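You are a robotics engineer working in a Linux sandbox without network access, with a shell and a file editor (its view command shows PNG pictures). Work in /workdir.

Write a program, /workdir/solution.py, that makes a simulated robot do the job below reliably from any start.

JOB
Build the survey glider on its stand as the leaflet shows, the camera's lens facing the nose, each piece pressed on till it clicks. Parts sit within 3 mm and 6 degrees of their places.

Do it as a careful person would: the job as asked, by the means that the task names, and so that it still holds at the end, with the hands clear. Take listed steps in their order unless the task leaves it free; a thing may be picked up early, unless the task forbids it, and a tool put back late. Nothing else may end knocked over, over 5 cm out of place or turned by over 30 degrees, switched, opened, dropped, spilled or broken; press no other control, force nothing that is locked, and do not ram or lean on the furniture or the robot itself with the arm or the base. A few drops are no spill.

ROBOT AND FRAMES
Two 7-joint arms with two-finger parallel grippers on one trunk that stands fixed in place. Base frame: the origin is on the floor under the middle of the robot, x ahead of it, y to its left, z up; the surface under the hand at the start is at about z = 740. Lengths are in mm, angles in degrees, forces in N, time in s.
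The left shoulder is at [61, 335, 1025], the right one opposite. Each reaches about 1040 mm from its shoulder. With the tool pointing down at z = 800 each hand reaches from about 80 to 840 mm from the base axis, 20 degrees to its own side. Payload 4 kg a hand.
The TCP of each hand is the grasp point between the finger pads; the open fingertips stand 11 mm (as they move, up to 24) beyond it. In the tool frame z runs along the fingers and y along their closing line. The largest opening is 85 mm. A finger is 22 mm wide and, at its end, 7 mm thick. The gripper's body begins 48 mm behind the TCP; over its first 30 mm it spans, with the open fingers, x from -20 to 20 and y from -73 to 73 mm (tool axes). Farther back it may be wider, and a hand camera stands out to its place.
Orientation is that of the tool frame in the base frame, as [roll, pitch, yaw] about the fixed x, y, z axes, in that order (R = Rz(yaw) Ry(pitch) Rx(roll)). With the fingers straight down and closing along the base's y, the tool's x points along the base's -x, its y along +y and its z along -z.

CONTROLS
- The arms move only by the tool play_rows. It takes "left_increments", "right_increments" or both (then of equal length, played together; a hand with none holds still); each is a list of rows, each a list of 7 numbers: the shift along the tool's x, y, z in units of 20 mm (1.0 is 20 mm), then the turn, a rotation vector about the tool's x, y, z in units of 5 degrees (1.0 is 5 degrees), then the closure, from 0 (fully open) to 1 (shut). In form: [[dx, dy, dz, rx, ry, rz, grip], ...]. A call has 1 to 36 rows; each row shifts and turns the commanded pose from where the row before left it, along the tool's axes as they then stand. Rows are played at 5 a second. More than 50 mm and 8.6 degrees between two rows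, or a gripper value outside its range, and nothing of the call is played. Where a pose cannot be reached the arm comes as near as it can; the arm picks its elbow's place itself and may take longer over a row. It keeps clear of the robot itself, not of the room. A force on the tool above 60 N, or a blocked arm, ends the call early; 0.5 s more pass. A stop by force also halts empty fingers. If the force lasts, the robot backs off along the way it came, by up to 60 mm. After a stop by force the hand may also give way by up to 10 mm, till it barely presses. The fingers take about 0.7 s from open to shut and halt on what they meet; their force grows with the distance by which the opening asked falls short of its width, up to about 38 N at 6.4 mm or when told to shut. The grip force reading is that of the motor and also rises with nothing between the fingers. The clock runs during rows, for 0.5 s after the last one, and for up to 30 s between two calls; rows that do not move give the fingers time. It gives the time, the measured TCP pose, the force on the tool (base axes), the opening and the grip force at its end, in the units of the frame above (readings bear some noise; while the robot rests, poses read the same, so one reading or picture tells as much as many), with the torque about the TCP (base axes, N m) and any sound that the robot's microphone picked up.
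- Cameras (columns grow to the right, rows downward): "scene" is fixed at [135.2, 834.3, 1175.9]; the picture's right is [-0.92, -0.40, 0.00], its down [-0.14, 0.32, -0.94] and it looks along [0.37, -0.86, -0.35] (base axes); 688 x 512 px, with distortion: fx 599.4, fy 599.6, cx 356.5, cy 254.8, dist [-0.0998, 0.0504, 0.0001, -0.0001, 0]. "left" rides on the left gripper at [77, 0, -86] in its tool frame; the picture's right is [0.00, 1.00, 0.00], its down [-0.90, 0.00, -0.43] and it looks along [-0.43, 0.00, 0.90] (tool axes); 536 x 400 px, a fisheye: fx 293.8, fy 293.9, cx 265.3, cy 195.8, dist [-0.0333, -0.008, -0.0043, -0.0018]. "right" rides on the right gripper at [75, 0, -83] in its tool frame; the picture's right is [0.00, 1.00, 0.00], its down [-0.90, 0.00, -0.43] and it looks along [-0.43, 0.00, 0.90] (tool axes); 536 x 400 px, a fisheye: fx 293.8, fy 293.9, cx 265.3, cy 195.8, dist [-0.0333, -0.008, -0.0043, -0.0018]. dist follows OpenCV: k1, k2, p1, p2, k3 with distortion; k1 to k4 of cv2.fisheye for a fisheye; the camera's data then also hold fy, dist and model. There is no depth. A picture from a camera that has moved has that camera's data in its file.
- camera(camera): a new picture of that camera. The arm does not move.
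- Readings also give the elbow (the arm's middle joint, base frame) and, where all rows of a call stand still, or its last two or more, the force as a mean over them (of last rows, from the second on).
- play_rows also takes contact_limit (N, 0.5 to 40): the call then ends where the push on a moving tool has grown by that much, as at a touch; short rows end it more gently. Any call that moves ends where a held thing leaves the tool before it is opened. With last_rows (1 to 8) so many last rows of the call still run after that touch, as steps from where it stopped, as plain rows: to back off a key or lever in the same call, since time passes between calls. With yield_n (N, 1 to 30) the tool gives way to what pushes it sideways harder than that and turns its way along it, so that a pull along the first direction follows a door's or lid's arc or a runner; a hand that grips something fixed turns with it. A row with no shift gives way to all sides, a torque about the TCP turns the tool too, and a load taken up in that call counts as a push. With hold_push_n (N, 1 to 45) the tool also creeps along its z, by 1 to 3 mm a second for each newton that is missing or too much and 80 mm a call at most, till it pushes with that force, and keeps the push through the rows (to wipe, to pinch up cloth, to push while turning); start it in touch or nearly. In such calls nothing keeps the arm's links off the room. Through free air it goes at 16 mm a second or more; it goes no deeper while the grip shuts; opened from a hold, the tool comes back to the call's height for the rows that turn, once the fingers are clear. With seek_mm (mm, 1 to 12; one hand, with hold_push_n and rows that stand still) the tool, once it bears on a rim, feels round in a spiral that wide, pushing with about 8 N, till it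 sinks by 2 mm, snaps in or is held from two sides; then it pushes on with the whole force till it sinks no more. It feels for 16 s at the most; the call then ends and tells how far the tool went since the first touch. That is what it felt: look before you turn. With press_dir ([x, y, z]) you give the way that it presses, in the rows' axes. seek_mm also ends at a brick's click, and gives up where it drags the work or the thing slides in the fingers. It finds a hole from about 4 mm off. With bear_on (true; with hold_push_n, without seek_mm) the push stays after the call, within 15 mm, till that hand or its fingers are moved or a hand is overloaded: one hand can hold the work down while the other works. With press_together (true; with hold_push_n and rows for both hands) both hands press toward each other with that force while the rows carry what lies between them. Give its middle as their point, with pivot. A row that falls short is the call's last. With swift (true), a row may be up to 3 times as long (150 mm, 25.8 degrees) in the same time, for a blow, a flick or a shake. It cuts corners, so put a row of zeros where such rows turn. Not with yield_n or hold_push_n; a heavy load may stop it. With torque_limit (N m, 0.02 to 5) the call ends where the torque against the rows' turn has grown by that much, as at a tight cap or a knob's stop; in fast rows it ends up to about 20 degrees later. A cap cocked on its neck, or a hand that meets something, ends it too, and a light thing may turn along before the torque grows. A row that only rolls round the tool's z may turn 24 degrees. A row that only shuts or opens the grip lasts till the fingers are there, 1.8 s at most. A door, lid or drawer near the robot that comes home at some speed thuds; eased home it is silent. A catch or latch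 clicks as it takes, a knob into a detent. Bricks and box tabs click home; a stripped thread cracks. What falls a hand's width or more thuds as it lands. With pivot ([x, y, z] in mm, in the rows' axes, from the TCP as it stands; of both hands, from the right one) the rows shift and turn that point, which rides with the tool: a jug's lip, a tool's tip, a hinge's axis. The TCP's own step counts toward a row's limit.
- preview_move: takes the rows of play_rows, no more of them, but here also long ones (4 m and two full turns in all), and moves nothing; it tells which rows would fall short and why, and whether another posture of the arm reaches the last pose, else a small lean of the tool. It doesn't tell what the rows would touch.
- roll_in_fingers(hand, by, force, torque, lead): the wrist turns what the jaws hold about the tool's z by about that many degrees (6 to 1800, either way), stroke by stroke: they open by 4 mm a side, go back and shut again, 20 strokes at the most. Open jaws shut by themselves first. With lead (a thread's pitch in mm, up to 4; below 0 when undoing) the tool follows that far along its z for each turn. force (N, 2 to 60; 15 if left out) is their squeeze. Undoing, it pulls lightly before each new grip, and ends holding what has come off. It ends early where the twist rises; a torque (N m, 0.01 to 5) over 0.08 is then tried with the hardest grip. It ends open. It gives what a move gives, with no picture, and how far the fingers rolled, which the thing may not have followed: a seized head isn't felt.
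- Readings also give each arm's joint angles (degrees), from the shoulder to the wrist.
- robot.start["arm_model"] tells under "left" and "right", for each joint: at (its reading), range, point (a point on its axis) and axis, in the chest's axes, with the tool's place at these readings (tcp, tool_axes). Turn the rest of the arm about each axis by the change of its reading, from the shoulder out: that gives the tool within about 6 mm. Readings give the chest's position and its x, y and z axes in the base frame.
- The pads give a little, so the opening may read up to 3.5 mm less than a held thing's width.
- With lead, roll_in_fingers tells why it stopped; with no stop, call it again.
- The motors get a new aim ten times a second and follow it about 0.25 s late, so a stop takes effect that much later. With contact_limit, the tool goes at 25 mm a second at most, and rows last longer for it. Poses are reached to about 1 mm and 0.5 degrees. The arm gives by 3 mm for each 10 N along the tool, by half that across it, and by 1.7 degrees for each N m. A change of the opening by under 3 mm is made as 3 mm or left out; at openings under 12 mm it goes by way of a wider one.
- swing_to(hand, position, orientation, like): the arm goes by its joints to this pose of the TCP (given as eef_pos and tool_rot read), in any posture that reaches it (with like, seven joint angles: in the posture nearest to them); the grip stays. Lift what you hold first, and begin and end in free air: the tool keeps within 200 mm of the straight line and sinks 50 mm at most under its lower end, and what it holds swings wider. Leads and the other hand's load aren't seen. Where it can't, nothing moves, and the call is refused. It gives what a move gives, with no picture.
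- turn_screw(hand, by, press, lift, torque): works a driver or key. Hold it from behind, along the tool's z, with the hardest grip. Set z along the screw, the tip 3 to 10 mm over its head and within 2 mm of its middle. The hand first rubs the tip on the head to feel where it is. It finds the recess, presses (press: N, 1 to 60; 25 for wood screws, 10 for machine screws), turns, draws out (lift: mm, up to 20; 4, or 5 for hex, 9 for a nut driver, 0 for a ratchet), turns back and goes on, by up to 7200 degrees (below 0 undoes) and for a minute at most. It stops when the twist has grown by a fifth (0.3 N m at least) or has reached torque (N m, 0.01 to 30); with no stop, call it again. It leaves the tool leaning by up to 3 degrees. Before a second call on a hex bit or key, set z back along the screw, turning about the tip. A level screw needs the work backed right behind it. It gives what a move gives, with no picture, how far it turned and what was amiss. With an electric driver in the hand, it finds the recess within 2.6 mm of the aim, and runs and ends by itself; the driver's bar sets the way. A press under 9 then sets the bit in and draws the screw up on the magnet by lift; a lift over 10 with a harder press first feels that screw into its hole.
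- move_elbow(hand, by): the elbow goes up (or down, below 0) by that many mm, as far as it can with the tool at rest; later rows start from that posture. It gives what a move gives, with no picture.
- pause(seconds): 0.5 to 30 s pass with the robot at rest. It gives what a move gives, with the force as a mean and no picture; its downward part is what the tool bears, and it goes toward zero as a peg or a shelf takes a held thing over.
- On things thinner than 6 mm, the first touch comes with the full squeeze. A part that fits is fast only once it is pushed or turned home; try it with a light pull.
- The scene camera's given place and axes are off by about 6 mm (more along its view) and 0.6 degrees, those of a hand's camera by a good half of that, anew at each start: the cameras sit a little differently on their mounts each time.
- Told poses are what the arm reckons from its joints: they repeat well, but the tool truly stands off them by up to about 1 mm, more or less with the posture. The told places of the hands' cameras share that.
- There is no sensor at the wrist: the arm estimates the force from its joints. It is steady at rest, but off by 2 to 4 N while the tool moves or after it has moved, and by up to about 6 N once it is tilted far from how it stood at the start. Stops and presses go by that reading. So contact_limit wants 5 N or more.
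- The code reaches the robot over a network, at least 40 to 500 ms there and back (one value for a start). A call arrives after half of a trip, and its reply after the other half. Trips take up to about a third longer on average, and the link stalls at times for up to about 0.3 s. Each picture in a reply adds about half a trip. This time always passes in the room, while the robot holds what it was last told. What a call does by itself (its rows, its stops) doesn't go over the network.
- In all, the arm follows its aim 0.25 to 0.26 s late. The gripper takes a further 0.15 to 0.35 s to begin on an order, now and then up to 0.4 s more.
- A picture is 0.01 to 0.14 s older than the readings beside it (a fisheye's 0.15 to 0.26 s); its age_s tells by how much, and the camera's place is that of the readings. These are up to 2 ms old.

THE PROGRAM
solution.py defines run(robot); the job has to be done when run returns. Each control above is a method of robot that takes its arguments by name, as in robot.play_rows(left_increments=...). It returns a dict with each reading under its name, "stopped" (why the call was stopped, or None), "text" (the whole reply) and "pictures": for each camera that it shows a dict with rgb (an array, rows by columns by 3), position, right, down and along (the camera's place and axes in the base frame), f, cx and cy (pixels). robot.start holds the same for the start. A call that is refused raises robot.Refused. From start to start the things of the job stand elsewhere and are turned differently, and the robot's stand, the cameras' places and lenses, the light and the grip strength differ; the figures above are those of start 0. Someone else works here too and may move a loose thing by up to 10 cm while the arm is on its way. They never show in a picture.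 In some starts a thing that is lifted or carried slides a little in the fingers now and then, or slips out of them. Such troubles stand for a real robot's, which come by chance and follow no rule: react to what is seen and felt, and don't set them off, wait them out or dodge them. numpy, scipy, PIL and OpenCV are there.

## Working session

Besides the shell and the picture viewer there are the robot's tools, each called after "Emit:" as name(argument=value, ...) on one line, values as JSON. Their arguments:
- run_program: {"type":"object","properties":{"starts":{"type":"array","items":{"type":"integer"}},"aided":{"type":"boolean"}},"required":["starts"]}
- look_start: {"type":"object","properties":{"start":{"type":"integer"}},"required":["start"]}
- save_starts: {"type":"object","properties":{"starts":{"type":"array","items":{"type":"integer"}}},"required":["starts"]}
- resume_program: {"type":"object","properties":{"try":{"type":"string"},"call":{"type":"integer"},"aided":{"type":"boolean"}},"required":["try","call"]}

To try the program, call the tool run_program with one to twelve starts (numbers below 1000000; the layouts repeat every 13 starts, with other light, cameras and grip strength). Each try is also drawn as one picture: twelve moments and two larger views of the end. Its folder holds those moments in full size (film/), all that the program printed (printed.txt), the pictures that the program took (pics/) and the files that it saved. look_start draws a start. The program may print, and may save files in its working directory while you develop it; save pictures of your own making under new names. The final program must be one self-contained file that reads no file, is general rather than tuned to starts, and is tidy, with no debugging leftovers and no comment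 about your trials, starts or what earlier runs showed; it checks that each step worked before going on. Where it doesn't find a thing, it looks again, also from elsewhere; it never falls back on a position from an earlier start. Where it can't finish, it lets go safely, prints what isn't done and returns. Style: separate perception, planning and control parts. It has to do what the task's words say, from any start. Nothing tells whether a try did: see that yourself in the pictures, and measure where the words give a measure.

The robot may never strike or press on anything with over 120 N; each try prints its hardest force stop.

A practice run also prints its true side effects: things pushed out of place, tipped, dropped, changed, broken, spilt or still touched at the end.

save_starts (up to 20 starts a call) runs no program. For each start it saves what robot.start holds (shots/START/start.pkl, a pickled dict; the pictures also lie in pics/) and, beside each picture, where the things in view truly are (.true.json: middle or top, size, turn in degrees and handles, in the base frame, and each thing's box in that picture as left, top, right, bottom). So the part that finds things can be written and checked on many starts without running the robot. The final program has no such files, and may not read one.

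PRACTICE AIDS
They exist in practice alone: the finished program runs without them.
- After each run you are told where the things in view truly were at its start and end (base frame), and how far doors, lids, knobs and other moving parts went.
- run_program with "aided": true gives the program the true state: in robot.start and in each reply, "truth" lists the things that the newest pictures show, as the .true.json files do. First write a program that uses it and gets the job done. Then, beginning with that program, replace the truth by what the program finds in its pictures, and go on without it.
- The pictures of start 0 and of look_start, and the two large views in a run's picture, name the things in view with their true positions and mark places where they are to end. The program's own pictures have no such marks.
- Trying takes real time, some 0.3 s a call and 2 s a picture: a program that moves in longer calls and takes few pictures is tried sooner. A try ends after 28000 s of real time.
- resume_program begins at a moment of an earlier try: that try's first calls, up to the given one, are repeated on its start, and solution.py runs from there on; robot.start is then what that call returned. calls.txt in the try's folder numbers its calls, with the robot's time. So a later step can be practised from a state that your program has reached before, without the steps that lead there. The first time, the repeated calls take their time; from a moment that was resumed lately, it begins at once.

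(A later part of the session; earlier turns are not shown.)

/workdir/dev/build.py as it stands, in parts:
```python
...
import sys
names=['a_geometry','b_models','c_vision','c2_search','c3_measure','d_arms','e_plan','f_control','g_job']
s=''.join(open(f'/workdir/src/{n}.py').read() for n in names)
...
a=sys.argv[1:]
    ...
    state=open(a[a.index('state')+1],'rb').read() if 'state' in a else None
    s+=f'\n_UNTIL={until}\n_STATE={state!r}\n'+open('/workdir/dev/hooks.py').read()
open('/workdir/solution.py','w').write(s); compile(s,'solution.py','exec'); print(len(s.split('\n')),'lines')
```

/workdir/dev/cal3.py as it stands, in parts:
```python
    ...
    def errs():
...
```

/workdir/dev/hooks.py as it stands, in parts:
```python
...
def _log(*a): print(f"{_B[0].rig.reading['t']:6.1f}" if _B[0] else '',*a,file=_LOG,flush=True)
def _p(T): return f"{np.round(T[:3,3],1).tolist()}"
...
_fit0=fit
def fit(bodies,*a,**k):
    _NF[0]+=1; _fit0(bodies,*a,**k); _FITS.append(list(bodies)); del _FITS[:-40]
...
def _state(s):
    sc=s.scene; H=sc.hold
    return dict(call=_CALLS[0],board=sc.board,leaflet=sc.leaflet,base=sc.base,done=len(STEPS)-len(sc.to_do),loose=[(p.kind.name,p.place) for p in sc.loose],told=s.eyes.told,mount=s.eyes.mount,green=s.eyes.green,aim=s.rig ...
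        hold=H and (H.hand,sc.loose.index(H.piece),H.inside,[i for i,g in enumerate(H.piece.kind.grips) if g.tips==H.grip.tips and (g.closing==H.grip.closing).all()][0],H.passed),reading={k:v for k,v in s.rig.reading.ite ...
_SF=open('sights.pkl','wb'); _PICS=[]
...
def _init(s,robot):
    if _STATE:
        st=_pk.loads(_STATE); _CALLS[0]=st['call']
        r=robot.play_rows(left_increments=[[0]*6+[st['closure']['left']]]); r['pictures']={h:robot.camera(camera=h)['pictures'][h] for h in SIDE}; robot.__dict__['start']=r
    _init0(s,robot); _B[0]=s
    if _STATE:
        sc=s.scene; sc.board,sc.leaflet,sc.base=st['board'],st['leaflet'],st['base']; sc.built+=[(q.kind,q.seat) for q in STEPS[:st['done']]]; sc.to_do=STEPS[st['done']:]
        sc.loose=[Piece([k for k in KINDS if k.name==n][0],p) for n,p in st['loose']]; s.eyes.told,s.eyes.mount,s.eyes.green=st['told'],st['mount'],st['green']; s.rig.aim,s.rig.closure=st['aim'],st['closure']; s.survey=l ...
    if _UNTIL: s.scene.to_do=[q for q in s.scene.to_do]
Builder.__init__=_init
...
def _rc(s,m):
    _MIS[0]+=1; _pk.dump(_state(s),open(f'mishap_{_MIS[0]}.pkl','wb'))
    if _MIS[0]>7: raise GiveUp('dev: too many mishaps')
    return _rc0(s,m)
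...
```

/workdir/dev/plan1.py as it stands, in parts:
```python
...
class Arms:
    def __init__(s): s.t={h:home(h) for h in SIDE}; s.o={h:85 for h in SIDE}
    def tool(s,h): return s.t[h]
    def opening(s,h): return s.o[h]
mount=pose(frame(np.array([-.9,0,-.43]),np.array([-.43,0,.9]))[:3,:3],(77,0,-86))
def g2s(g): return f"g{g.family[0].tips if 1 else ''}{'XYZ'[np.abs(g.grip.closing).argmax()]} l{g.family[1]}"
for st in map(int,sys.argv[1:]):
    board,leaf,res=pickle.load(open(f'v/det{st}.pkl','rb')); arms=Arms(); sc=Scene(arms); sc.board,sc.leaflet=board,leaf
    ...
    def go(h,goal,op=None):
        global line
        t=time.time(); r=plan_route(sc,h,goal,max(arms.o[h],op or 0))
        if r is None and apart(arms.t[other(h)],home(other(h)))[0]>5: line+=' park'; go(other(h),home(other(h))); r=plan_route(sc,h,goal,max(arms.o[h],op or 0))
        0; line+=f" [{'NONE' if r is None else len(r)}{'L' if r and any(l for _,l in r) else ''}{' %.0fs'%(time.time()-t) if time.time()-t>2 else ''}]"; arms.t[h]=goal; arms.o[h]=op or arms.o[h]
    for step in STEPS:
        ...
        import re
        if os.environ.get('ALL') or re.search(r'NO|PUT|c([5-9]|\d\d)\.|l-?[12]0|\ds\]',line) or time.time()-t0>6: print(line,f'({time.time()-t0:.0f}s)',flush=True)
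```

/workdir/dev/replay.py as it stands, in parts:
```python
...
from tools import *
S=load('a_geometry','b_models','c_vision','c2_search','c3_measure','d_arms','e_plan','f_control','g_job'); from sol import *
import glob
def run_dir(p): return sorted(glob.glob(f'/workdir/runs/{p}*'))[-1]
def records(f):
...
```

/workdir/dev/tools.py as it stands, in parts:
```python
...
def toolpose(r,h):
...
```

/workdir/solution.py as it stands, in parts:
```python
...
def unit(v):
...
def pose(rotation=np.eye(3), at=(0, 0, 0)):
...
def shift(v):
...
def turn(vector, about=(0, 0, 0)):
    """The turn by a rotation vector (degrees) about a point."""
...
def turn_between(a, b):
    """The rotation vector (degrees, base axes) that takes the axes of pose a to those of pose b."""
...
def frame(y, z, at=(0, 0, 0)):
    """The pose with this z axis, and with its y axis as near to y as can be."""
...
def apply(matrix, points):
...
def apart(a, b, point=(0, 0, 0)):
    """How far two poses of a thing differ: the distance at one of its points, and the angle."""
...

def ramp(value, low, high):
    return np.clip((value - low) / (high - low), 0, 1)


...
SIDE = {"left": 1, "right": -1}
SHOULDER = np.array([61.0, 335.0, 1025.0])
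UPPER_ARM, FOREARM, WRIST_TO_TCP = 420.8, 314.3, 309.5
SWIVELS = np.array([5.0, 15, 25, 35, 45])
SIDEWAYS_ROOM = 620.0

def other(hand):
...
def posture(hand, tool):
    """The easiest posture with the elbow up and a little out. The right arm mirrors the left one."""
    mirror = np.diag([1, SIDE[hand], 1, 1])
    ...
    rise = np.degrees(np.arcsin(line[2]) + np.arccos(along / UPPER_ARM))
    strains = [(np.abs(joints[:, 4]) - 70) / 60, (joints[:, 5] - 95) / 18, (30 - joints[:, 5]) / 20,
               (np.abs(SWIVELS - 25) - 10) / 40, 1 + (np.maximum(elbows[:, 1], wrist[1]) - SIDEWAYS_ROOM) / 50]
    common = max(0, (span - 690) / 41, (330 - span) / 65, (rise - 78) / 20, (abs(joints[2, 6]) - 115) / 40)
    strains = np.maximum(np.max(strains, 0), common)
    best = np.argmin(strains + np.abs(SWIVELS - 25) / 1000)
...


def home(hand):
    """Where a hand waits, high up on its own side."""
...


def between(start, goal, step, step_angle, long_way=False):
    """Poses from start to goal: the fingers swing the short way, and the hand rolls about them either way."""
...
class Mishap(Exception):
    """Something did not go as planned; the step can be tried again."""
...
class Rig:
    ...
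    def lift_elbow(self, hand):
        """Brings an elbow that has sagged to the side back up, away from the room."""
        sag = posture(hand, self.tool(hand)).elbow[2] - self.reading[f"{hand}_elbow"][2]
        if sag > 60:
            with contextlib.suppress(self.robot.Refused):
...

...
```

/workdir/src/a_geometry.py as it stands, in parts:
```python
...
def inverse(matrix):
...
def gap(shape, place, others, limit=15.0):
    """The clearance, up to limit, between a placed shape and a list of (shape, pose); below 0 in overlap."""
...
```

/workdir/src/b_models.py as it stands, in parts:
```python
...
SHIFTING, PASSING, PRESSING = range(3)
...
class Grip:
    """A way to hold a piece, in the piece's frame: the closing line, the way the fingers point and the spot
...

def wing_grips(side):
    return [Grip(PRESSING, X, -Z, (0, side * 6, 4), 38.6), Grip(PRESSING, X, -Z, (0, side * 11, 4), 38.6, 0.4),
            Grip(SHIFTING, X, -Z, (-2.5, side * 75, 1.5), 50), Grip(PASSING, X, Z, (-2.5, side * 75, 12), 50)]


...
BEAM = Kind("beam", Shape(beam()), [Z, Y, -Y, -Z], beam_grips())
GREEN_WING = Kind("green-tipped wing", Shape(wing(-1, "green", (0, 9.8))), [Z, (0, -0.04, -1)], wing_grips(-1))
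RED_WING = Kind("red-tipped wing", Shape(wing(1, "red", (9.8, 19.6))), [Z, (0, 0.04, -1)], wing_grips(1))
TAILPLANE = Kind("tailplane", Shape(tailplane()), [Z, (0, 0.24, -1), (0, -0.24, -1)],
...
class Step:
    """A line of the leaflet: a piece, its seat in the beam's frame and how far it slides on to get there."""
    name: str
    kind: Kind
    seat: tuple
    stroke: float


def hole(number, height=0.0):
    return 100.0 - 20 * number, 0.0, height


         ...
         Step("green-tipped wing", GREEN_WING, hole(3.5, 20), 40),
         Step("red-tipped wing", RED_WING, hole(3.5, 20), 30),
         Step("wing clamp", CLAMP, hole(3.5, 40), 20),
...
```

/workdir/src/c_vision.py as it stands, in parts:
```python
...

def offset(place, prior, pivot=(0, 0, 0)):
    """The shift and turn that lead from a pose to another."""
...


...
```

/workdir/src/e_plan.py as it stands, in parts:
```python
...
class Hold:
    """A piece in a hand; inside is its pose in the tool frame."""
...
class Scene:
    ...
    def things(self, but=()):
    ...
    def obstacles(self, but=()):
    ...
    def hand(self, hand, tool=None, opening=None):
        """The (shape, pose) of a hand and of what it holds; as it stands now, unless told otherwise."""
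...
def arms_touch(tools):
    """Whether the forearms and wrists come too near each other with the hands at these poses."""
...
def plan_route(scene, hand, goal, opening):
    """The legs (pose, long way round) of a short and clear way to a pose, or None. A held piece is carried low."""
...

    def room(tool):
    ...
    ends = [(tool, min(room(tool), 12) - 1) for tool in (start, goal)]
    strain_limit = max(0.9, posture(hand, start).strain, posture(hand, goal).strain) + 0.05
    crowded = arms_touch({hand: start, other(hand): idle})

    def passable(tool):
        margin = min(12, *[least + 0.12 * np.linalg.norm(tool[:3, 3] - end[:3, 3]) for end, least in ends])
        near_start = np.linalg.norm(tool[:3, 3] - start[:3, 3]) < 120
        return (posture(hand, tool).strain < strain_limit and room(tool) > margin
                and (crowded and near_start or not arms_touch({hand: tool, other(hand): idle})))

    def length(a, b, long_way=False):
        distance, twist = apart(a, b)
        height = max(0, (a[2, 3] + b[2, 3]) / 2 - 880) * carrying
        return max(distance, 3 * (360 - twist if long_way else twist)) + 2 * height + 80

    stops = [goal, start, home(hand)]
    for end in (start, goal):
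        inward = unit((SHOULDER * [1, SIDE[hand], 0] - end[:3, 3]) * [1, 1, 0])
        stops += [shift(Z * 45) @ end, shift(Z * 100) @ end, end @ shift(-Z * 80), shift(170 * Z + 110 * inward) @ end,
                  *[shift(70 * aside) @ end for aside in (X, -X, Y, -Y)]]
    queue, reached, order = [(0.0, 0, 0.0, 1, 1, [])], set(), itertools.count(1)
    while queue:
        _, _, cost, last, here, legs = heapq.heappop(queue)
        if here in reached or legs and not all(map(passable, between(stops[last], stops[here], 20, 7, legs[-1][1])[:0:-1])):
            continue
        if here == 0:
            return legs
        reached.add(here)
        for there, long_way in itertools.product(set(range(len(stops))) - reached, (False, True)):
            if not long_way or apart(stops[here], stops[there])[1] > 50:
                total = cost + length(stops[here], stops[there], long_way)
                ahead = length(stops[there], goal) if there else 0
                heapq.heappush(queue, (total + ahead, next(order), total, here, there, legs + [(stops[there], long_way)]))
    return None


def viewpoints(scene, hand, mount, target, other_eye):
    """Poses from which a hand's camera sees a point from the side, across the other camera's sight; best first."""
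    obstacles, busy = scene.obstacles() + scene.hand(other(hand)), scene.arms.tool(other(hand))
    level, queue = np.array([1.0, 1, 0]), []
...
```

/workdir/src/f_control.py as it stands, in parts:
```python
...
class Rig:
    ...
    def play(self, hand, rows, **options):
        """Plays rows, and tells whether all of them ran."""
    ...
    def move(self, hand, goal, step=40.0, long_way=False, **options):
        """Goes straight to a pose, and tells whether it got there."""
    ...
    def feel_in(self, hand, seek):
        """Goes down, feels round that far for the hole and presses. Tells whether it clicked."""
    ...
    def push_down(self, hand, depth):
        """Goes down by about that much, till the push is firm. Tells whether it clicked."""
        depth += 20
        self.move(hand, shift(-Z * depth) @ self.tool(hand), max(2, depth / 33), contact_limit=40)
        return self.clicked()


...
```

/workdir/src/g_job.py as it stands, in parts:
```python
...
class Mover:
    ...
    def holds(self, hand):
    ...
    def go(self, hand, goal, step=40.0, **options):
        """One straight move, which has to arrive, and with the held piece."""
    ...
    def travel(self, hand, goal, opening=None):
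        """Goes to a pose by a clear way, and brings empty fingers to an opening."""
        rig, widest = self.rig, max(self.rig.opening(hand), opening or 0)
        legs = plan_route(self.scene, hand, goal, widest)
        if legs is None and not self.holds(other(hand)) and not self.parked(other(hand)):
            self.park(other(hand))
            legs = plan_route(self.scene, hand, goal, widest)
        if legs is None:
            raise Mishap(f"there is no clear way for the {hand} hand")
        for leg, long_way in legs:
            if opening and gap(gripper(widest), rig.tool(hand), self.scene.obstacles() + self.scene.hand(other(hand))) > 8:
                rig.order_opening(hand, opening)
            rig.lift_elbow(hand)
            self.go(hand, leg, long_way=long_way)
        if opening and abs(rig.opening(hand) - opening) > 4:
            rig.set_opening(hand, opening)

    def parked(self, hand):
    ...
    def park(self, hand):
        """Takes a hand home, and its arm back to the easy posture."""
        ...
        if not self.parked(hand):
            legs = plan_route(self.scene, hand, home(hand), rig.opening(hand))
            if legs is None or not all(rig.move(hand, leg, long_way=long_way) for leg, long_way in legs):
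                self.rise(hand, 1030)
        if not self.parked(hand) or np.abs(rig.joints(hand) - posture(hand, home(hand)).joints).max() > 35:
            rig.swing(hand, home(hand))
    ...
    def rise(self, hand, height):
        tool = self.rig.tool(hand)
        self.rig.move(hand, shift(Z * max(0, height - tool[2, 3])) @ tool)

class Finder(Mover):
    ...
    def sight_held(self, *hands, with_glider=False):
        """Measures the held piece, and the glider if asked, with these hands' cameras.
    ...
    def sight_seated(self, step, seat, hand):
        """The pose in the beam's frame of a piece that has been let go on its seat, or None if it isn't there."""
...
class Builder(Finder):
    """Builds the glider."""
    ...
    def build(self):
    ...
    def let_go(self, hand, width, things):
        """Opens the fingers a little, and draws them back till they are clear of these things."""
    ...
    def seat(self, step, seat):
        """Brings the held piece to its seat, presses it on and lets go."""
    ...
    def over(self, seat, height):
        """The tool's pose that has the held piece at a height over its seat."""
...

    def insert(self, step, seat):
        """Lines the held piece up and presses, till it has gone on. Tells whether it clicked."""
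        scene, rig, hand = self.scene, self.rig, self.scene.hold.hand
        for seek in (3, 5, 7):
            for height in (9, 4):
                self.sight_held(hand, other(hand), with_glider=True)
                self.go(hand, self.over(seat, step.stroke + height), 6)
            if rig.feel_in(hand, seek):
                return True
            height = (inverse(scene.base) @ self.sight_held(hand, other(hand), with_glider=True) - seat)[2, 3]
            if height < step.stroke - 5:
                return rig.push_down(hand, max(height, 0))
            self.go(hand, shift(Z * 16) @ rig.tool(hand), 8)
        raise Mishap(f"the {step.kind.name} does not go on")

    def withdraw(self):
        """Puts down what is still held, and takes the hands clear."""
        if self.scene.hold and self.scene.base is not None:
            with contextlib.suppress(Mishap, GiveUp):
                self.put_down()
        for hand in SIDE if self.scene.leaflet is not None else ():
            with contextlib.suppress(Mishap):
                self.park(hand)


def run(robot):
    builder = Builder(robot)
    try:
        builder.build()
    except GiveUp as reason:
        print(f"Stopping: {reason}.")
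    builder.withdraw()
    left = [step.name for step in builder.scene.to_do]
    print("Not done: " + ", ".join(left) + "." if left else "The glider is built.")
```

```bash
cd /workdir; python3 - <<'E'
import sys; sys.path.insert(0,'dev'); from sub import sub
sub('d_arms','''    strains = [(np.abs(joints[:, 4]) - 70) / 60, (joints[:, 5] - 95) / 18, (30 - joints[:, 5]) / 20,
               (np.abs(SWIVELS - 25) - 10) / 40, 1 + (np.maximum(elbows[:, 1], wrist[1]) - SIDEWAYS_ROOM) / 50]
    common = max(0, (span - 690) / 41, (330 - span) / 65, (rise - 78) / 20, (abs(joints[2, 6]) - 115) / 40)
''','''    strains = [(np.abs(joints[:, 4]) - 70) / 60, (joints[:, 5] - 95) / 18, (np.abs(SWIVELS - 25) - 10) / 40,
               1 + (np.maximum(elbows[:, 1], wrist[1]) - SIDEWAYS_ROOM) / 50]
    usual = joints[len(SWIVELS) // 2]
    common = max(0, (span - 690) / 41, (330 - span) / 65, (rise - 78) / 20, (32 - usual[5]) / 20, (abs(usual[6]) - 115) / 40)
''')
sub('d_arms','''def home(hand):''','''def linkage(joints):
    """The left arm's joint axes, elbow and wrist (with the tool's axes) at some joint angles."""
    rotations = list(itertools.accumulate(Rotation.from_rotvec(JOINT_AXES * np.radians(joints)[:, None]).as_matrix(), np.dot))
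    elbow = SHOULDER + UPPER_ARM * rotations[2][:, 2]
    wrist = pose(rotations[6] * [-1, -1, 1], elbow + FOREARM * rotations[4][:, 2])
    return np.einsum("ijk,ik->ij", rotations, JOINT_AXES), elbow, wrist


def follow(hand, joints, poses):
    """The joint angles after an arm has gone through some poses with the least motion, as its controller does.

    None if it comes near a joint's end, a straight wrist or the side of the room, nearer than it already is.
    """
    def margins(joints, elbow):
        return np.r_[JOINT_LIMITS - np.abs(joints), joints[3] - 12, abs(joints[5]) - 9, (SIDEWAYS_ROOM + 20 - elbow[1]) / 5,
                     (elbow[2] - SHOULDER[2] - 60) / 5]

    mirror = np.diag([1, SIDE[hand], 1, 1])
    axes, elbow, wrist = linkage(joints)
    least = np.minimum(margins(joints, elbow) - 4, 0)
    for tool in poses:
        levers = wrist[:3, 3] - np.array([SHOULDER] * 3 + [elbow] + [wrist[:3, 3]] * 3)
        slopes = np.vstack([np.radians(np.cross(axes, levers)).T, axes.T])
        joints = joints + np.linalg.pinv(slopes) @ offset(wrist, mirror @ tool @ mirror @ shift(-Z * WRIST_TO_TCP))
        axes, elbow, wrist = linkage(joints)
        if (margins(joints, elbow) < least).any():
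            return None
    return joints


def home(hand):''')
sub('d_arms','SIDEWAYS_ROOM = 620.0','''JOINT_AXES = np.array([-Z, Y, Z, Y, Z, Y, Z])
JOINT_LIMITS = np.array([168.0, 120, 168, 143, 168, 115, 170])
SIDEWAYS_ROOM = 620.0''')
s=open('src/c_vision.py').read(); a=s.index('def offset('); b=s.index('def fit(')
open('src/c_vision.py','w').write(s[:a]+s[b:])
sub('a_geometry','def ramp(','''def offset(a, b, point=(0, 0, 0)):
    """The shift of a point and the turn that lead from one pose of a thing to another."""
    return np.r_[apply(b, point) - apply(a, point), turn_between(a, b)]


def ramp(''')
s=open('src/e_plan.py').read(); a=s.index('    strain_limit = max(0.9'); b=s.index('def viewpoints')
s=s[:a]+'''    crowded = arms_touch({hand: start, other(hand): idle})

    def passable(tool):
        margin = min(12, *[least + 0.12 * np.linalg.norm(tool[:3, 3] - end[:3, 3]) for end, least in ends])
        near_start = np.linalg.norm(tool[:3, 3] - start[:3, 3]) < 120
        return room(tool) > margin and (crowded and near_start or not arms_touch({hand: tool, other(hand): idle}))

    def length(a, b, long_way=False):
        distance, twist = apart(a, b)
        height = max(0, (a[2, 3] + b[2, 3]) / 2 - 880) * carrying
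        return max(distance, 3 * (360 - twist if long_way else twist)) + 2 * height + 80

    stops = [goal, start, home(hand)]
    for end in (start, goal):
        inward = unit((SHOULDER * [1, SIDE[hand], 0] - end[:3, 3]) * [1, 1, 0])
        stops += [shift(Z * 45) @ end, shift(Z * 100) @ end, end @ shift(-Z * 80), shift(170 * Z + 110 * inward) @ end,
                  *[shift(70 * aside) @ end for aside in (X, -X, Y, -Y)], frame(end[:3, 1], -Z, end[:3, 3] + 50 * Z)]
    queue, reached, order = [(0.0, 0, 0.0, 1, 1, scene.arms.joints(hand), [])], set(), itertools.count(1)
    while queue:
        _, _, cost, last, here, joints, legs = heapq.heappop(queue)
        if legs and here not in reached:
            poses = between(stops[last], stops[here], 20, 6, legs[-1][1])[1:]
            joints = follow(hand, joints, poses)
            if joints is None or not easy(hand, joints, stops[here]) or not all(map(passable, poses[::-1])):
                continue
        if here == 0:
            return legs
        for there, long_way in itertools.product(set(range(len(stops))) - reached - {here}, (False, True)):
            if here not in reached and (not long_way or apart(stops[here], stops[there])[1] > 50):
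                total = cost + length(stops[here], stops[there], long_way)
                ahead = length(stops[there], goal) if there else 0
                heapq.heappush(queue, (total + ahead, next(order), total, here, there, joints, legs + [(stops[there], long_way)]))
        reached.add(here)
    return None


'''+s[b:]
open('src/e_plan.py','w').write(s)
sub('d_arms','''def home(hand):''','''def easy(hand, joints, tool):
    """Whether an arm holds a pose with its wrist bent and wound as in the easiest posture."""
    return joints[5] > 0 and np.abs(joints - posture(hand, tool).joints)[[4, 6]].max() < 100


def home(hand):''')
s=open('src/g_job.py').read(); a=s.index('        rig, widest = self.rig, max('); b=s.index('        for leg, long_way in legs:')
s=s[:a]+'''        rig, widest = self.rig, max(self.rig.opening(hand), opening or 0)
        rig.lift_elbow(hand)
        legs = plan_route(self.scene, hand, goal, widest)
        for which in (other(hand), hand):
            if legs is None and not self.parked(which) and (which == hand or not self.holds(which)):
                self.park(which)
                legs = plan_route(self.scene, hand, goal, widest)
        if legs is None:
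            raise Mishap(f"there is no clear way for the {hand} hand")
'''+s[b:]
open('src/g_job.py','w').write(s)
sub('g_job','''            rig.lift_elbow(hand)
            self.go(hand, leg, long_way=long_way)
''','''            self.go(hand, leg, long_way=long_way)
        rig.lift_elbow(hand)
''')
sub('f_control','if sag > 60:','if sag > 45:')
# offline planner: simulate joints
sub('dev/plan1.py',"    def opening(s,h): return s.o[h]","""    def opening(s,h): return s.o[h]
    def joints(s,h):
        if h not in s.q or s.q[h][0] is not s.t[h]: s.q[h]=(s.t[h],posture(h,s.t[h]).joints)
        return s.q[h][1]""")
sub('dev/plan1.py',"s.o={h:85 for h in SIDE}","s.o={h:85 for h in SIDE}; s.q={}")
sub('dev/plan1.py',"        0; line+=","        if r is None and apart(arms.t[h],home(h))[0]>5: line+=' SELFPARK'; arms.t[h]=home(h); r=plan_route(sc,h,goal,max(arms.o[h],op or 0))\n        0; line+=")
sub('dev/plan1.py',"'NO|PUT|","'NO|SELF|PUT|")
sub('dev/hooks.py',"s.survey=lambda:None","s.survey=lambda:None\n        if st.get('hold'): h,i,ins,gi,ps=st['hold']; sc.hold=Hold(h,sc.loose[i],ins,sc.loose[i].kind.grips[gi],ps)")
sub('dev/build.py',"open('/workdir/solution.py','w')","if 'exp' in a: s+=open(a[a.index('exp')+1]).read()\nopen('/workdir/solution.py','w')")
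E
cat > /tmp/ik2.py <<'E'
import sys; sys.path.insert(0,'/workdir/dev')
from replay import *
C=list(records(run_dir('014_start3')+'/calls.pkl'))+list(records(run_dir('014_start4')+'/calls.pkl')); errs=[]
for (_,_,r0),(nm,k,r) in zip(C,C[1:]):
    for h in SIDE:
        rows=k.get(h+'_increments')
        if rows and not r['stopped'] and len(rows)>9 and 'hold_push_n' not in k and r['t']>45:
            T=toolpose(r0,h); P=[]
            for x in rows: T=T@shift(np.array(x[:3])*20)@turn(np.array(x[3:6])*5); P.append(T)
            q=follow(h,np.array(r0[h+'_joint angles']),P); q1=np.array(r[h+'_joint angles'])
            if q is None or np.abs(q-q1)[3:].max()>9: print(round(r['t']),h,q1.round(),q if q is None else (q-q1).round())
            else: errs.append(np.abs(q-q1))
print(len(errs),np.percentile(errs,90,axis=0).round(1))
E
OMP_NUM_THREADS=1 python3 /tmp/ik2.py; grep -nE " 67[3-9]\.| 68[0-4]\." runs/014_start3/calls.txt; (OMP_NUM_THREADS=1 python3 dev/plan1.py 1 2 3 > /tmp/pa.txt &  OMP_NUM_THREADS=1 python3 dev/plan1.py 4 5 6 > /tmp/pb.txt; wait); cat /tmp/pa.txt /tmp/pb.txt | grep -E "==|NO|SELF|[0-9]s\]" | cut -c1-330
```

```text
180 right [-62.  70. -72. 106.  26.  48.  79.] None
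525 right [ 52.  32. -55.  98.  62. 116.  35.] [-106.  -65.  -67.    0.  -30.  -38.   35.]
620 right [ 72.  23. -32. 124.  62.  70.  35.] [-103.  -77.  -59.    0.  -81.  -34.   88.]
752 left [ 40.  30. -59. 134.  78.  76.  27.] [-86. -65. -52.   0. -41. -56.  46.]
814 left [-45. -42. -98. 134.  -4.  16. 118.] [  3.  -4.   3.   1. -15.   1.  12.]
875 left [ -58.  -26. -125.  135.   59.   26.   54.] [-16.   6. -29.   0.   7.  14. -13.]
934 left [ -59.  -25. -126.  135.   60.   27.   53.] None
991 left [ -59.  -25. -127.  135.   61.   28.   52.] None
1050 left [ -60.  -25. -128.  135.   61.   28.   52.] [ 19. -25.  35.   0. -93.  -9.  92.]
196 right [ -30.   38.  -37.  116. -176.  -33. -175.] None
198 right [ -31.   39.  -37.  115. -176.  -34. -175.] None
199 right [ -31.   38.  -37.  115. -176.  -34. -175.] None
201 right [ -32.   39.  -37.  115. -176.  -34. -174.] None
202 right [ -32.   39.  -37.  115. -176.  -33. -174.] None
204 right [ -32.   39.  -38.  115. -176.  -34. -174.] None
205 right [ -33.   39.  -38.  115. -176.  -34. -174.] None
206 right [ -34.   40.  -38.  115. -176.  -34. -174.] None
73 [3.7 2.3 6.3 1.7 3.6 1.5 3.7]
349:349 673.9 s play_rows
350:350 674.1 s camera
351:351 674.4 s camera
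352:352 676.9 s play_rows
353:353 677.1 s camera
354:354 677.5 s camera
355:355 679.7 s play_rows
356:356 683.3 s play_rows
357:357 684.2 s play_rows
358:358 684.4 s camera
359:359 684.8 s camera
== start 1
long pin in hole 8 pick r g(0, -4.5, 34)X l0 c8.0 [1] [1] PUTDOWN [1] pick r g(0, -4.5, 5)X l0 c2.4 [1] [1] meet g(0, 0, 24)Y l0 c0.4 z827 SELFPARK [1] [1] seat l c0.0 [1] v0.0 [1] [1] (4s)
== start 2
red-tipped wing    NO PICK (10s)
== start 3
long pin in hole 8 pick r g(0, -4.5, 5)X l0 c3.4 [1] [1] meet g(0, 0, 24)Y l0 c0.2 z834 [1] park [1] [NONE] seat l c0.0 [1] v0.0 [1] [1] (4s)
short pin in hole  pick r g(0, -4.5, 5)X l0 c2.4 [1] [1] meet g(0, 0, 24)Y l0 c0.3 z839 [1] park [1] [NONE 2s] seat l c0.0 [2] v0.0 [1L] [1L] (4s)
== start 4
== start 5
== start 6
```

```bash
cd /workdir; python3 - <<'E'
import sys; sys.path.insert(0,'dev'); from sub import sub
sub('d_arms','joints[3] - 12, abs(joints[5]) - 9, (SIDE','joints[3] - 12, np.abs(joints[[1, 5]]) - 8, (SIDE')
sub('dev/plan1.py',"        0; line+=","""        if r is None and os.environ.get('WHY'):
            q=arms.joints(h); print('WHY',h,'goal',goal[:3,3].round(),goal[:3,2].round(2),posture(h,goal).joints.round(),round(posture(h,goal).strain,2),'touch',arms_touch({h:goal,other(h):arms.t[other(h)]}))
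            for T in between(arms.t[h],goal,20,6)[1:]:
                q2=follow(h,q,[T]); print('   ',None if q2 is None else q2.round(),round(min(gap(s_,p_,sc.obstacles()+sc.hand(other(h))) for s_,p_ in sc.hand(h,T,max(arms.o[h],op or 0)))),arms_touch({h:T,other(h):arms.t[other(h)]}))
                if q2 is None: break
                q=q2
        0; line+=""")
E
WHY=1 OMP_NUM_THREADS=1 timeout 60 python3 dev/plan1.py 3 | cut -c1-200 | head -30
```

```text
== start 3
WHY left goal [ 469. -107.  890.] [ 0.   -0.87 -0.5 ] [ -5.  54. -45. 108. -78.  21.  55.] 0.13 touch False
    [-43.  23. -57.  87.  17.  80.  71.] 15 False
    [-42.  23. -57.  88.  15.  78.  68.] 15 False
    [-41.  23. -57.  89.  13.  76.  64.] 15 False
    [-41.  23. -57.  91.  11.  74.  60.] 15 False
    [-40.  24. -56.  92.   9.  72.  56.] 15 False
    [-39.  24. -56.  93.   7.  69.  53.] 15 False
    [-38.  25. -56.  95.   5.  67.  49.] 15 False
    [-36.  25. -55.  96.   3.  64.  46.] 15 False
    [-35.  26. -55.  97.   1.  61.  42.] 15 False
    [-34.  27. -55.  98.  -1.  58.  39.] 15 False
    [-33.  28. -54. 100.  -3.  56.  36.] 15 False
    [-31.  29. -54. 101.  -4.  53.  33.] 15 False
    [-30.  30. -54. 102.  -6.  49.  31.] 15 False
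    [-28.  31. -54. 103.  -8.  46.  28.] 15 False
    [-27.  32. -53. 104. -10.  43.  26.] 15 False
    [-26.  34. -53. 105. -12.  40.  24.] 15 False
    [-24.  36. -53. 106. -14.  36.  22.] 15 False
    [-23.  38. -53. 107. -16.  33.  20.] 15 False
    [-21.  40. -54. 108. -18.  30.  19.] 15 False
    [-20.  43. -54. 108. -21.  26.  18.] 15 False
    [-19.  46. -55. 109. -23.  23.  17.] 15 False
    [-18.  49. -56. 109. -25.  20.  16.] 15 False
    [-17.  52. -58. 109. -27.  16.  16.] 15 False
    [-16.  56. -59. 109. -28.  13.  16.] 15 False
    [-15.  60. -61. 108. -30.  10.  15.] 14 False
    [-14.  64. -63. 108. -31.   7.  15.] 12 False
long pin in hole 8 pick r g(0, -4.5, 5)X l0 c3.4 [1] [1] meet g(0, 0, 24)Y l0 c0.2 z834 [1] park [1] [NONE] seat l c0.0 [1] v0.0 [1] [1] (4s)
long pin in hole 9 pick r g(0, -4.5, 5)X l-20 c5.9 [1] [1] meet g(0, 0, 24)Y l-10 c1.2 z827 [2] [1] seat l c0.2 [3] v0.1 [2] [1] (3s)
```

```bash
cd /workdir; python3 - <<'E'
import sys; sys.path.insert(0,'dev'); from sub import sub
s=open('src/d_arms.py').read(); a=s.index('def easy('); b=s.index('def home(')
s=s[:a]+'''def settled(hand, joints, tool):
    """The joint angles at a pose once a sagging elbow has been lifted; None if the wrist is flipped or wound up."""
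    easiest = posture(hand, tool)
    if joints is None or joints[5] < 0 or np.abs(joints - easiest.joints)[[4, 6]].max() > 100:
        return None
    return easiest.joints if easiest.elbow[2] - linkage(joints)[1][2] > ELBOW_SAG else joints


'''+s[b:]
s=s.replace('SIDEWAYS_ROOM = 620.0','SIDEWAYS_ROOM, ELBOW_SAG = 620.0, 40.0')
open('src/d_arms.py','w').write(s)
sub('e_plan','''            joints = follow(hand, joints, poses)
            if joints is None or not easy(hand, joints, stops[here]) or not''','''            joints = settled(hand, follow(hand, joints, poses), stops[here])
            if joints is None or not''')
sub('g_job','''            self.go(hand, leg, long_way=long_way)
        rig.lift_elbow(hand)
''','''            self.go(hand, leg, long_way=long_way)
            rig.lift_elbow(hand)
''')
sub('g_job','''            legs = plan_route(self.scene, hand, home(hand), rig.opening(hand))
            if legs is None or not all(rig.move(hand, leg, long_way=long_way) for leg, long_way in legs):
                self.rise(hand, 1030)
''','''            rig.lift_elbow(hand)
            for leg, long_way in plan_route(self.scene, hand, home(hand), rig.opening(hand)) or ():
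                if not rig.move(hand, leg, long_way=long_way):
                    break
                rig.lift_elbow(hand)
            self.rise(hand, 1030)
''')
sub('g_job','''        self.rig.move(hand, shift(Z * max(0, height - tool[2, 3])) @ tool)''','''        if tool[2, 3] < height - 5:
            self.rig.move(hand, shift(Z * (height - tool[2, 3])) @ tool)''')
sub('g_job','''np.abs(rig.joints(hand) - posture(hand, home(hand)).joints).max() > 35:''','''np.abs(rig.joints(hand) - posture(hand, home(hand)).joints).max() > 45:''')
sub('f_control','if sag > 45:','if sag > ELBOW_SAG:')
E
(OMP_NUM_THREADS=1 python3 dev/plan1.py 1 2 3 > /tmp/pa.txt &  OMP_NUM_THREADS=1 python3 dev/plan1.py 4 5 6 > /tmp/pb.txt; wait); cat /tmp/pa.txt /tmp/pb.txt | grep -E "==|NO|SELF|[0-9]s\]" | cut -c1-330; grep green /tmp/pa.txt | cut -c1-400; cat dev/dbg2.py
cat > /tmp/st.py <<'E'
import sys; sys.path.insert(0,'/workdir/dev')
from replay import *
for name,n,a,k,st,pics in records(run_dir(sys.argv[1])+'/sights.pkl'):
    if n==int(sys.argv[2]): open('/workdir/v/state.pkl','wb').write(st); print(pickle.loads(st)['call'])
E
cp /tmp/st.py dev/st.py; python3 dev/st.py 014_start3 133
```

```text
== start 1
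== start 2
red-tipped wing    NO PICK (10s)
== start 3
== start 4
== start 5
fin                pick l g(0, -6.5, 7)X l-10 c4.1 [1] [1] meet g(0, 0, 5)Y l0 c1.3 z867 SELFPARK [2] [1] seat r c0.0 [1] v0.0 [1] [1] (6s)
== start 6
green-tipped wing  ASIDE canopy pick l g(0, -7, 7)X l0 c0.2 [1] [1] PUTDOWN [1] pick l g(0, -6, 4)X l0 c0.3 [1] [2] seat l c0.0 [2] v0.1 park [1] [2] park [1] [2] (3s)
green-tipped wing  ASIDE red-tipped wing pick r g(-2.5, 75, 1.5)X l0 c0.4 [1] [1] PUTDOWN [1] ASIDE tailplane pick r g(0, 0, 8.5)Y l0 c0.3 [1] [1] PUTDOWN [1] pick l g(0, -6, 4)X l-10 c3.4 [1] [1] seat l c1.2 [2] v0.0 [1] [1] (3s)
green-tipped wing  ASIDE camera pod pick l g(3.75, 0, 8)X l0 c0.1 [1] [1] PUTDOWN [1] pick l g(0, -6, 4)X l0 c0.0 [1] [2] seat l c0.0 [2] v0.0 park [1] [2] park [1] [2] (4s)
if not sc.hold:
  for q in sc.loose:
    if q.kind is step.kind:
      print('piece',q.place[:3,3].round(),[(o.kind.name,round(gap(q.kind.shape,q.place,[(o.kind.shape,o.place)]),1)) for o in sc.loose if o is not q and gap(q.kind.shape,q.place,[(o.kind.shape,o.place)])<15],gap(q.kind.shape,q.place,[(RACK,board)]))
      for g in q.kind.grasps:
        tool=q.place@g.tool
        if angle(tool[:3,2],-Z)<8:
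          for h in 'right',:
            a=approach(sc,h,q,g); print('  ',h,g2s(g),a and round(a.cost,2),round(posture(h,tool).strain,2),round(gap(gripper(g.grip.width+9),tool,[(q.kind.shape,q.place)]),1),round(gap(gripper(g.grip.width+9),tool,sc.things(but=[q])),1),round(gap(gripper(g.grip.width),tool,[(GROUND,board)]),1),round(pl.sequel(h,g,q.place[:3,3]),2))
352
```

```bash
cd /workdir; cat > /tmp/exp1.py <<'E'

def _build(self):
    scene,rig=self.scene,self.rig; step=scene.to_do[0]; hand=scene.hold.hand; seat=shift(step.seat)
    def look(): return inverse(scene.base)@self.sight_held(hand,other(hand),with_glider=True)
    look(); self.go(hand,self.over(seat,step.stroke+4),6)
    if rig.feel_in(hand,3): return
    p=look()
    for dy,tip in ((1.5,0),(0,3),(1.5,3),(-1.5,0),(0,-3)):
        _log('TRY',dy,tip)
        s=shift(Y*dy)@seat@turn(X*tip,(0,0,15))
        rig.move(hand,self.over(s,13),4); _log('  F',rig.reading[hand+'_contact_force'],rig.reading[hand+'_moment'],_p(rig.tool(hand)))
        c=rig.push_down(hand,13); p=look()
        if c or p[2,3]<24: break
    self.let_go(hand,38.6,scene.things()+[(step.kind.shape,scene.base@p)]); scene.hold=None; self.sight_seated(step,seat,hand)
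Builder.build=_build
Builder.withdraw=lambda s:None
E
python3 dev/build.py state v/state.pkl exp /tmp/exp1.py
```

```text
2278 lines
```

Emit:
resume_program(try="014_start3", call=352)

```text
start 3: the program crashed; ended at 719 s after 24 calls; force stops 0; side effects: none; picture: runs/015_start3/film.png
truly, at the start (base frame, mm): glider stand middle [458.0, -10.0, 783.0], turned -90.0 degrees; fuselage beam middle [440.0, 82.0, 759.0], turned -90.0 degrees; long jumbo pin middle [316.0, -91.0, 756.0], turned 24.0 degrees; long jumbo pin middle [393.0, -379.0, 756.0], turned 62.0 degrees; long jumbo pin middle [445.0, -184.0, 756.0], turned 75.0 degrees; long jumbo pin middle [378.0, -316.0, 756.0], turned -68.0 degrees; short jumbo pin middle [369.0, -169.0, 756.0], turned -37.0 degrees; short jumbo pin middle [490.0, -200.0, 756.0], turned -29.0 degrees; green-tipped wing middle [543.0, 246.0, 762.0], turned -88.0 degrees; red-tipped wing middle [548.0, -210.0, 762.0], turned -92.0 degrees; wing clamp middle [372.0, 347.0, 759.0], turned -160.0 degrees; tailplane middle [453.0, -299.0, 759.0], turned 105.0 degrees; tail fin middle [446.0, 315.0, 756.0], turned -113.0 degrees; canopy middle [370.0, 226.0, 760.0], turned 16.0 degrees; camera pod middle [476.0, 181.0, 764.0], turned 137.0 degrees; glider board middle [450.0, -10.0, 750.0], turned -90.0 degrees
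truly, at the end (base frame, mm): glider stand middle [458.0, -10.0, 783.0], turned -90.0 degrees; fuselage beam middle [447.0, -10.0, 809.0], turned -90.0 degrees; long jumbo pin middle [538.0, -10.0, 828.0], turned 101.0 degrees; long jumbo pin middle [438.0, -10.0, 828.0], turned 78.0 degrees; long jumbo pin middle [518.0, -10.0, 828.0], turned -171.0 degrees; long jumbo pin middle [418.0, -10.0, 828.0], turned 80.0 degrees; short jumbo pin middle [478.0, -10.0, 818.0], turned 168.0 degrees; short jumbo pin middle [378.0, -11.0, 818.0], turned -170.0 degrees; green-tipped wing middle [429.0, 80.0, 832.0], turned -90.0 degrees; red-tipped wing middle [429.0, -101.0, 833.0], turned -90.0 degrees; wing clamp middle [372.0, 347.0, 759.0], turned -160.0 degrees; tailplane middle [453.0, -299.0, 759.0], turned 105.0 degrees; tail fin middle [446.0, 315.0, 756.0], turned -113.0 degrees; canopy middle [371.0, 226.0, 760.0], turned 16.0 degrees; camera pod middle [465.0, 247.0, 764.0], turned 136.0 degrees; glider board middle [450.0, -10.0, 750.0], turned -90.0 degrees
Traceback (most recent call last):
  File "solution.py", line 2259, in run
    try: _run0(_Counting(robot))
         ~~~~~^^^^^^^^^^^^^^^^^^
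  File "solution.py", line 2093, in run
    builder.build()
    ~~~~~~~~~~~~~^^
  File "solution.py", line 2275, in _build
    self.let_go(hand,38.6,scene.things()+[(step.kind.shape,scene.base@p)]); scene.hold=None; self.sight_seated(step,seat,hand)
    ~~~~~~~~~~~^^^^^^^^^^^^^^^^^^^^^^^^^^^^^^^^^^^^^^^^^^^^^^^^^^^^^^^^^^^
  File "solution.py", line 1985, in let_go
    self.go(hand, backed_off(self.rig.tool(hand), width + 11, things), 20)
    ~~~~~~~^^^^^^^^^^^^^^^^^^^^^^^^^^^^^^^^^^^^^^^^^^^^^^^^^^^^^^^^^^^^^^^
  File "solution.py", line 1694, in go
    raise Mishap(f"the {hand} hand did not get where it should")
<run_path>.Mishap: the right hand did not get where it should
```

```bash
cd /workdir; cat runs/015*/log.txt | cut -c1-220
```

```text
 677.8   held#2 rl [0.66, 0.95] n11 [-0.3, -0.2, 0.4] [-0.1, -0.2, -0.1]  G0.74 d[-0.1, -0.4, 0.1] @[29.8, 0.1, 58.4] tilt0.3 yaw-0.0
 690.0    PRESS 35.0 3 moved [  0.3  -2.4 -30.4] F [-0.4, -0.5, 2.3] w 38.4 ['the right tool went since the first touch: [0.4, -1.7, -5.4]'] it sank and bears again, or is held from two sides
 691.0   held#4 rl [0.66, 0.9] n11 [-0.3, 0.0, -0.0] [-0.0, 0.3, 0.1]  G0.68 d[0.2, 0.2, -0.3] @[29.9, 0.8, 24.0] tilt1.4 yaw0.1
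 691.0 TRY 1.5 0
 694.1   F [0.8, -1.3, 0.0] [0.35, 0.24, -0.03] [427.8, -15.3, 858.0]
 698.0    PRESS None None moved [-0.1 -0.2 -6.8] F [0.8, -1.8, 2.7] w 38.4 [] the force on the tool changed by as much as was asked
 698.0    move right [427.8, -15.3, 825.0] off [26.2  0.1] dj 15 [26.0, 39.0, -23.0, 94.0, 18.0, 52.0, 34.0] stopped in row 16 (right hand): the force on the tool changed by as much as was asked []
 698.0   held#6 rl [0.66, 0.91] n11 [0.4, -0.0, -0.0] [0.4, -0.1, -0.1]  G0.71 d[-0.2, -0.6, -0.1] @[29.3, 0.1, 26.3] tilt0.2 yaw-0.3
 698.0 TRY 0 3
 701.2   F [0.1, -2.2, 1.0] [0.22, 0.04, 0.0] [427.8, -14.1, 857.6]
 705.0    PRESS None None moved [ 0.2  0.  -6.3] F [1.0, -1.4, 4.8] w 38.4 [] the force on the tool changed by as much as was asked
 705.0    move right [427.8, -14.1, 824.6] off [26.7  0.5] dj 15 [28.0, 40.0, -22.0, 90.0, 19.0, 56.0, 33.0] stopped in row 16 (right hand): the force on the tool changed by as much as was asked []
 705.0   held#8 rl [0.49, 0.91] n11 [-0.3, 0.1, -1.5] [-0.4, 3.8, 0.2]  G0.67 d[-0.2, 0.4, 0.2] @[29.2, -0.2, 27.6] tilt0.3 yaw-0.2
 705.0 TRY 1.5 3
 708.3   F [-0.7, 3.1, -1.1] [0.15, -0.05, 0.07] [426.9, -14.0, 856.0]
 712.8    PRESS None None moved [  0.2   1.4 -13.1] F [-3.3, -4.7, 36.8] w 38.4 [] 
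 712.8    move right [426.9, -14.0, 823.0] off [20.   0.4] dj 16 [32.0, 42.0, -20.0, 89.0, 21.0, 58.0, 30.0]  []
 712.8   held#10 rl [0.53, 0.82] n11 [-0.9, 0.1, -1.2] [0.4, 3.2, 0.2]  G0.69 d[-0.2, 0.2, 0.2] @[29.5, 0.3, 20.2] tilt0.6 yaw-0.5
 718.7    move right [427.1, -5.3, 902.5] off [19.6  0. ] dj 16 [32.0, 39.0, -21.0, 86.0, 20.0, 64.0, 31.0]  []
Traceback (most recent call last):
  File "solution.py", line 2259, in run
    try: _run0(_Counting(robot))
         ~~~~~^^^^^^^^^^^^^^^^^^
  File "solution.py", line 2093, in run
    builder.build()
    ~~~~~~~~~~~~~^^
  File "solution.py", line 2275, in _build
    self.let_go(hand,38.6,scene.things()+[(step.kind.shape,scene.base@p)]); scene.hold=None; self.sight_seated(step,seat,hand)
    ~~~~~~~~~~~^^^^^^^^^^^^^^^^^^^^^^^^^^^^^^^^^^^^^^^^^^^^^^^^^^^^^^^^^^^
  File "solution.py", line 1985, in let_go
    self.go(hand, backed_off(self.rig.tool(hand), width + 11, things), 20)
    ~~~~~~~^^^^^^^^^^^^^^^^^^^^^^^^^^^^^^^^^^^^^^^^^^^^^^^^^^^^^^^^^^^^^^^
  File "solution.py", line 1694, in go
    raise Mishap(f"the {hand} hand did not get where it should")
<run_path>.Mishap: the right hand did not get where it should
```

```bash
cd /workdir; python3 - <<'E'
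import sys; sys.path.insert(0,'dev'); from sub import sub
sub('b_models','''def wing_grips(side):
    return [Grip(PRESSING, X, -Z, (0, side * 6, 4), 38.6), Grip(PRESSING, X, -Z, (0, side * 11, 4), 38.6, 0.4),
''','''def wing_grips(side, tips):
    return [Grip(PRESSING, X, -Z, (0, side * 5, tips), 38.6), Grip(PRESSING, X, -Z, (0, side * 10, tips), 38.6, 0.4),
''')
sub('b_models','wing_grips(-1))','wing_grips(-1, 4))')
sub('b_models','wing_grips(1))','wing_grips(1, 11.5))')
sub('b_models','''    """A line of the leaflet: a piece, its seat in the beam's frame and how far it slides on to get there."""
    name: str
    kind: Kind
    seat: tuple
    stroke: float
''','''    """A line of the leaflet: a piece, its seat in the beam's frame and how far it slides on to get there.

    aside is how far to the left it is held on the way, to keep it off the edge of its neighbour.
    """
    name: str
    kind: Kind
    seat: tuple
    stroke: float
    aside: float = 0.0
''')
sub('b_models','hole(3.5, 20), 30)','hole(3.5, 20), 30, 0.6)')
s=open('src/g_job.py').read(); a=s.index('    def insert('); b=s.index('    def withdraw(')
s=s[:a]+'''    def insert(self, step, seat):
        """Lines the held piece up and presses, till it has gone on. Tells whether it clicked."""
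        rig, hand = self.rig, self.scene.hold.hand
        for seek in (3, 5, 7):
            for height in (9, 4):
                self.height_over(seat)
                self.go(hand, self.over(shift(Y * step.aside) @ seat, step.stroke + height), 6)
            if rig.feel_in(hand, seek):
                return True
            if (height := self.height_over(seat)) < step.stroke - 5:
                return self.push_home(step, seat, height)
            self.go(hand, shift(Z * 16) @ rig.tool(hand), 8)
        raise Mishap(f"the {step.kind.name} does not go on")

    def push_home(self, step, seat, height):
        """Eases a piece that has stuck on its way, sets it straight and pushes again. Tells whether it clicked."""
        hand = self.scene.hold.hand
        for aside in (2 * step.aside, 3 * step.aside):
            if height > 3:
                self.rig.move(hand, self.over(shift(Y * aside) @ seat, height + 2), 4)
            if self.rig.push_down(hand, height + 2):
                return True
            if (height := self.height_over(seat)) < 3:
                break
        return False

    def height_over(self, seat):
        """Measures the held piece and the glider with both cameras; gives the piece's height over its seat."""
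        hand = self.scene.hold.hand
        place = self.sight_held(hand, other(hand), with_glider=True)
        return (inverse(self.scene.base) @ place - seat)[2, 3]

'''+s[b:]
open('src/g_job.py','w').write(s)
sub('f_control','''        depth += 20
        self.move(hand, shift(-Z * depth) @ self.tool(hand), max(2, depth / 33), contact_limit=40)
        return self.clicked()
''','''        way = between(self.aim[hand], shift(-Z * (depth + 32)) @ self.aim[hand], max(2, (depth + 32) / 35), 5)
        unopposed = self.play(hand, self.rows(hand, way), contact_limit=40)
        clicked = self.clicked()
        if unopposed:
            self.aim[hand] = way[-1]
            self.move(hand, self.tool(hand), 10)
        return clicked
''')
E
cat > /tmp/exp1.py <<'E'

_b0=Builder.build
def _build(self):
    self.scene.hold.grip=replace(self.scene.hold.grip,use=SHIFTING); _b0(self)
Builder.build=_build
E
sed -i 's/if g.tips==H.grip.tips and (g.closing==H.grip.closing).all()\]\[0\]/if g.tips==H.grip.tips and (g.closing==H.grip.closing).all()][0]/' dev/hooks.py; sed -i 's/_MIS\[0\]>7/_MIS[0]>5/' dev/hooks.py
python3 dev/build.py state v/state.pkl exp /tmp/exp1.py
```

```text
2292 lines
```

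Emit:
resume_program(try="014_start3", call=352)

```text
start 3: the program ran to its end; ended at 1111 s after 206 calls; force stops 0; side effects: none; picture: runs/016_start3/film.png
truly, at the start (base frame, mm): glider stand middle [458.0, -10.0, 783.0], turned -90.0 degrees; fuselage beam middle [440.0, 82.0, 759.0], turned -90.0 degrees; long jumbo pin middle [316.0, -91.0, 756.0], turned 24.0 degrees; long jumbo pin middle [393.0, -379.0, 756.0], turned 62.0 degrees; long jumbo pin middle [445.0, -184.0, 756.0], turned 75.0 degrees; long jumbo pin middle [378.0, -316.0, 756.0], turned -68.0 degrees; short jumbo pin middle [369.0, -169.0, 756.0], turned -37.0 degrees; short jumbo pin middle [490.0, -200.0, 756.0], turned -29.0 degrees; green-tipped wing middle [543.0, 246.0, 762.0], turned -88.0 degrees; red-tipped wing middle [548.0, -210.0, 762.0], turned -92.0 degrees; wing clamp middle [372.0, 347.0, 759.0], turned -160.0 degrees; tailplane middle [453.0, -299.0, 759.0], turned 105.0 degrees; tail fin middle [446.0, 315.0, 756.0], turned -113.0 degrees; canopy middle [370.0, 226.0, 760.0], turned 16.0 degrees; camera pod middle [476.0, 181.0, 764.0], turned 137.0 degrees; glider board middle [450.0, -10.0, 750.0], turned -90.0 degrees
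truly, at the end (base frame, mm): glider stand middle [458.0, -10.0, 783.0], turned -90.0 degrees; fuselage beam middle [448.0, -10.0, 809.0], turned -90.0 degrees; long jumbo pin middle [538.0, -10.0, 828.0], turned 101.0 degrees; long jumbo pin middle [438.0, -10.0, 828.0], turned 78.0 degrees; long jumbo pin middle [518.0, -10.0, 828.0], turned -170.0 degrees; long jumbo pin middle [418.0, -10.0, 828.0], turned 79.0 degrees; green-tipped wing middle [430.0, 81.0, 832.0], turned -91.0 degrees; red-tipped wing middle [429.0, -100.0, 832.0], turned -90.0 degrees; wing clamp middle [428.0, -10.0, 848.0], turned 90.0 degrees; tailplane middle [531.0, -10.0, 828.0], turned -91.0 degrees; tail fin middle [534.0, -10.0, 873.0], turned -90.0 degrees; canopy middle [378.0, -10.0, 833.0], turned 91.0 degrees; camera pod middle [474.0, -10.0, 834.0], turned -91.0 degrees; teal t-shirt middle [643.0, -510.0, 772.0], its own corners (two of the hem, then the upper outer ends) [[564.0, -515.0, 741.0], [636.0, -506.0, 741.0], [693.0, -609.0, 741.0], [588.0, -434.0, 741.0]], the middle of its top edge [727.0, -533.0, 745.0], 21% lying open; duster middle [631.0, 514.0, 758.0], its own corners [[725.0, 566.0, 745.0], [722.0, 479.0, 750.0], [539.0, 508.0, 741.0], [592.0, 600.0, 741.0]], 25% lying open
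red-tipped wing: done
wing clamp: done
tailplane: the fingers can't get at the tailplane
tailplane: done
fin: done
canopy: done
camera pod: done
The glider is built.
```

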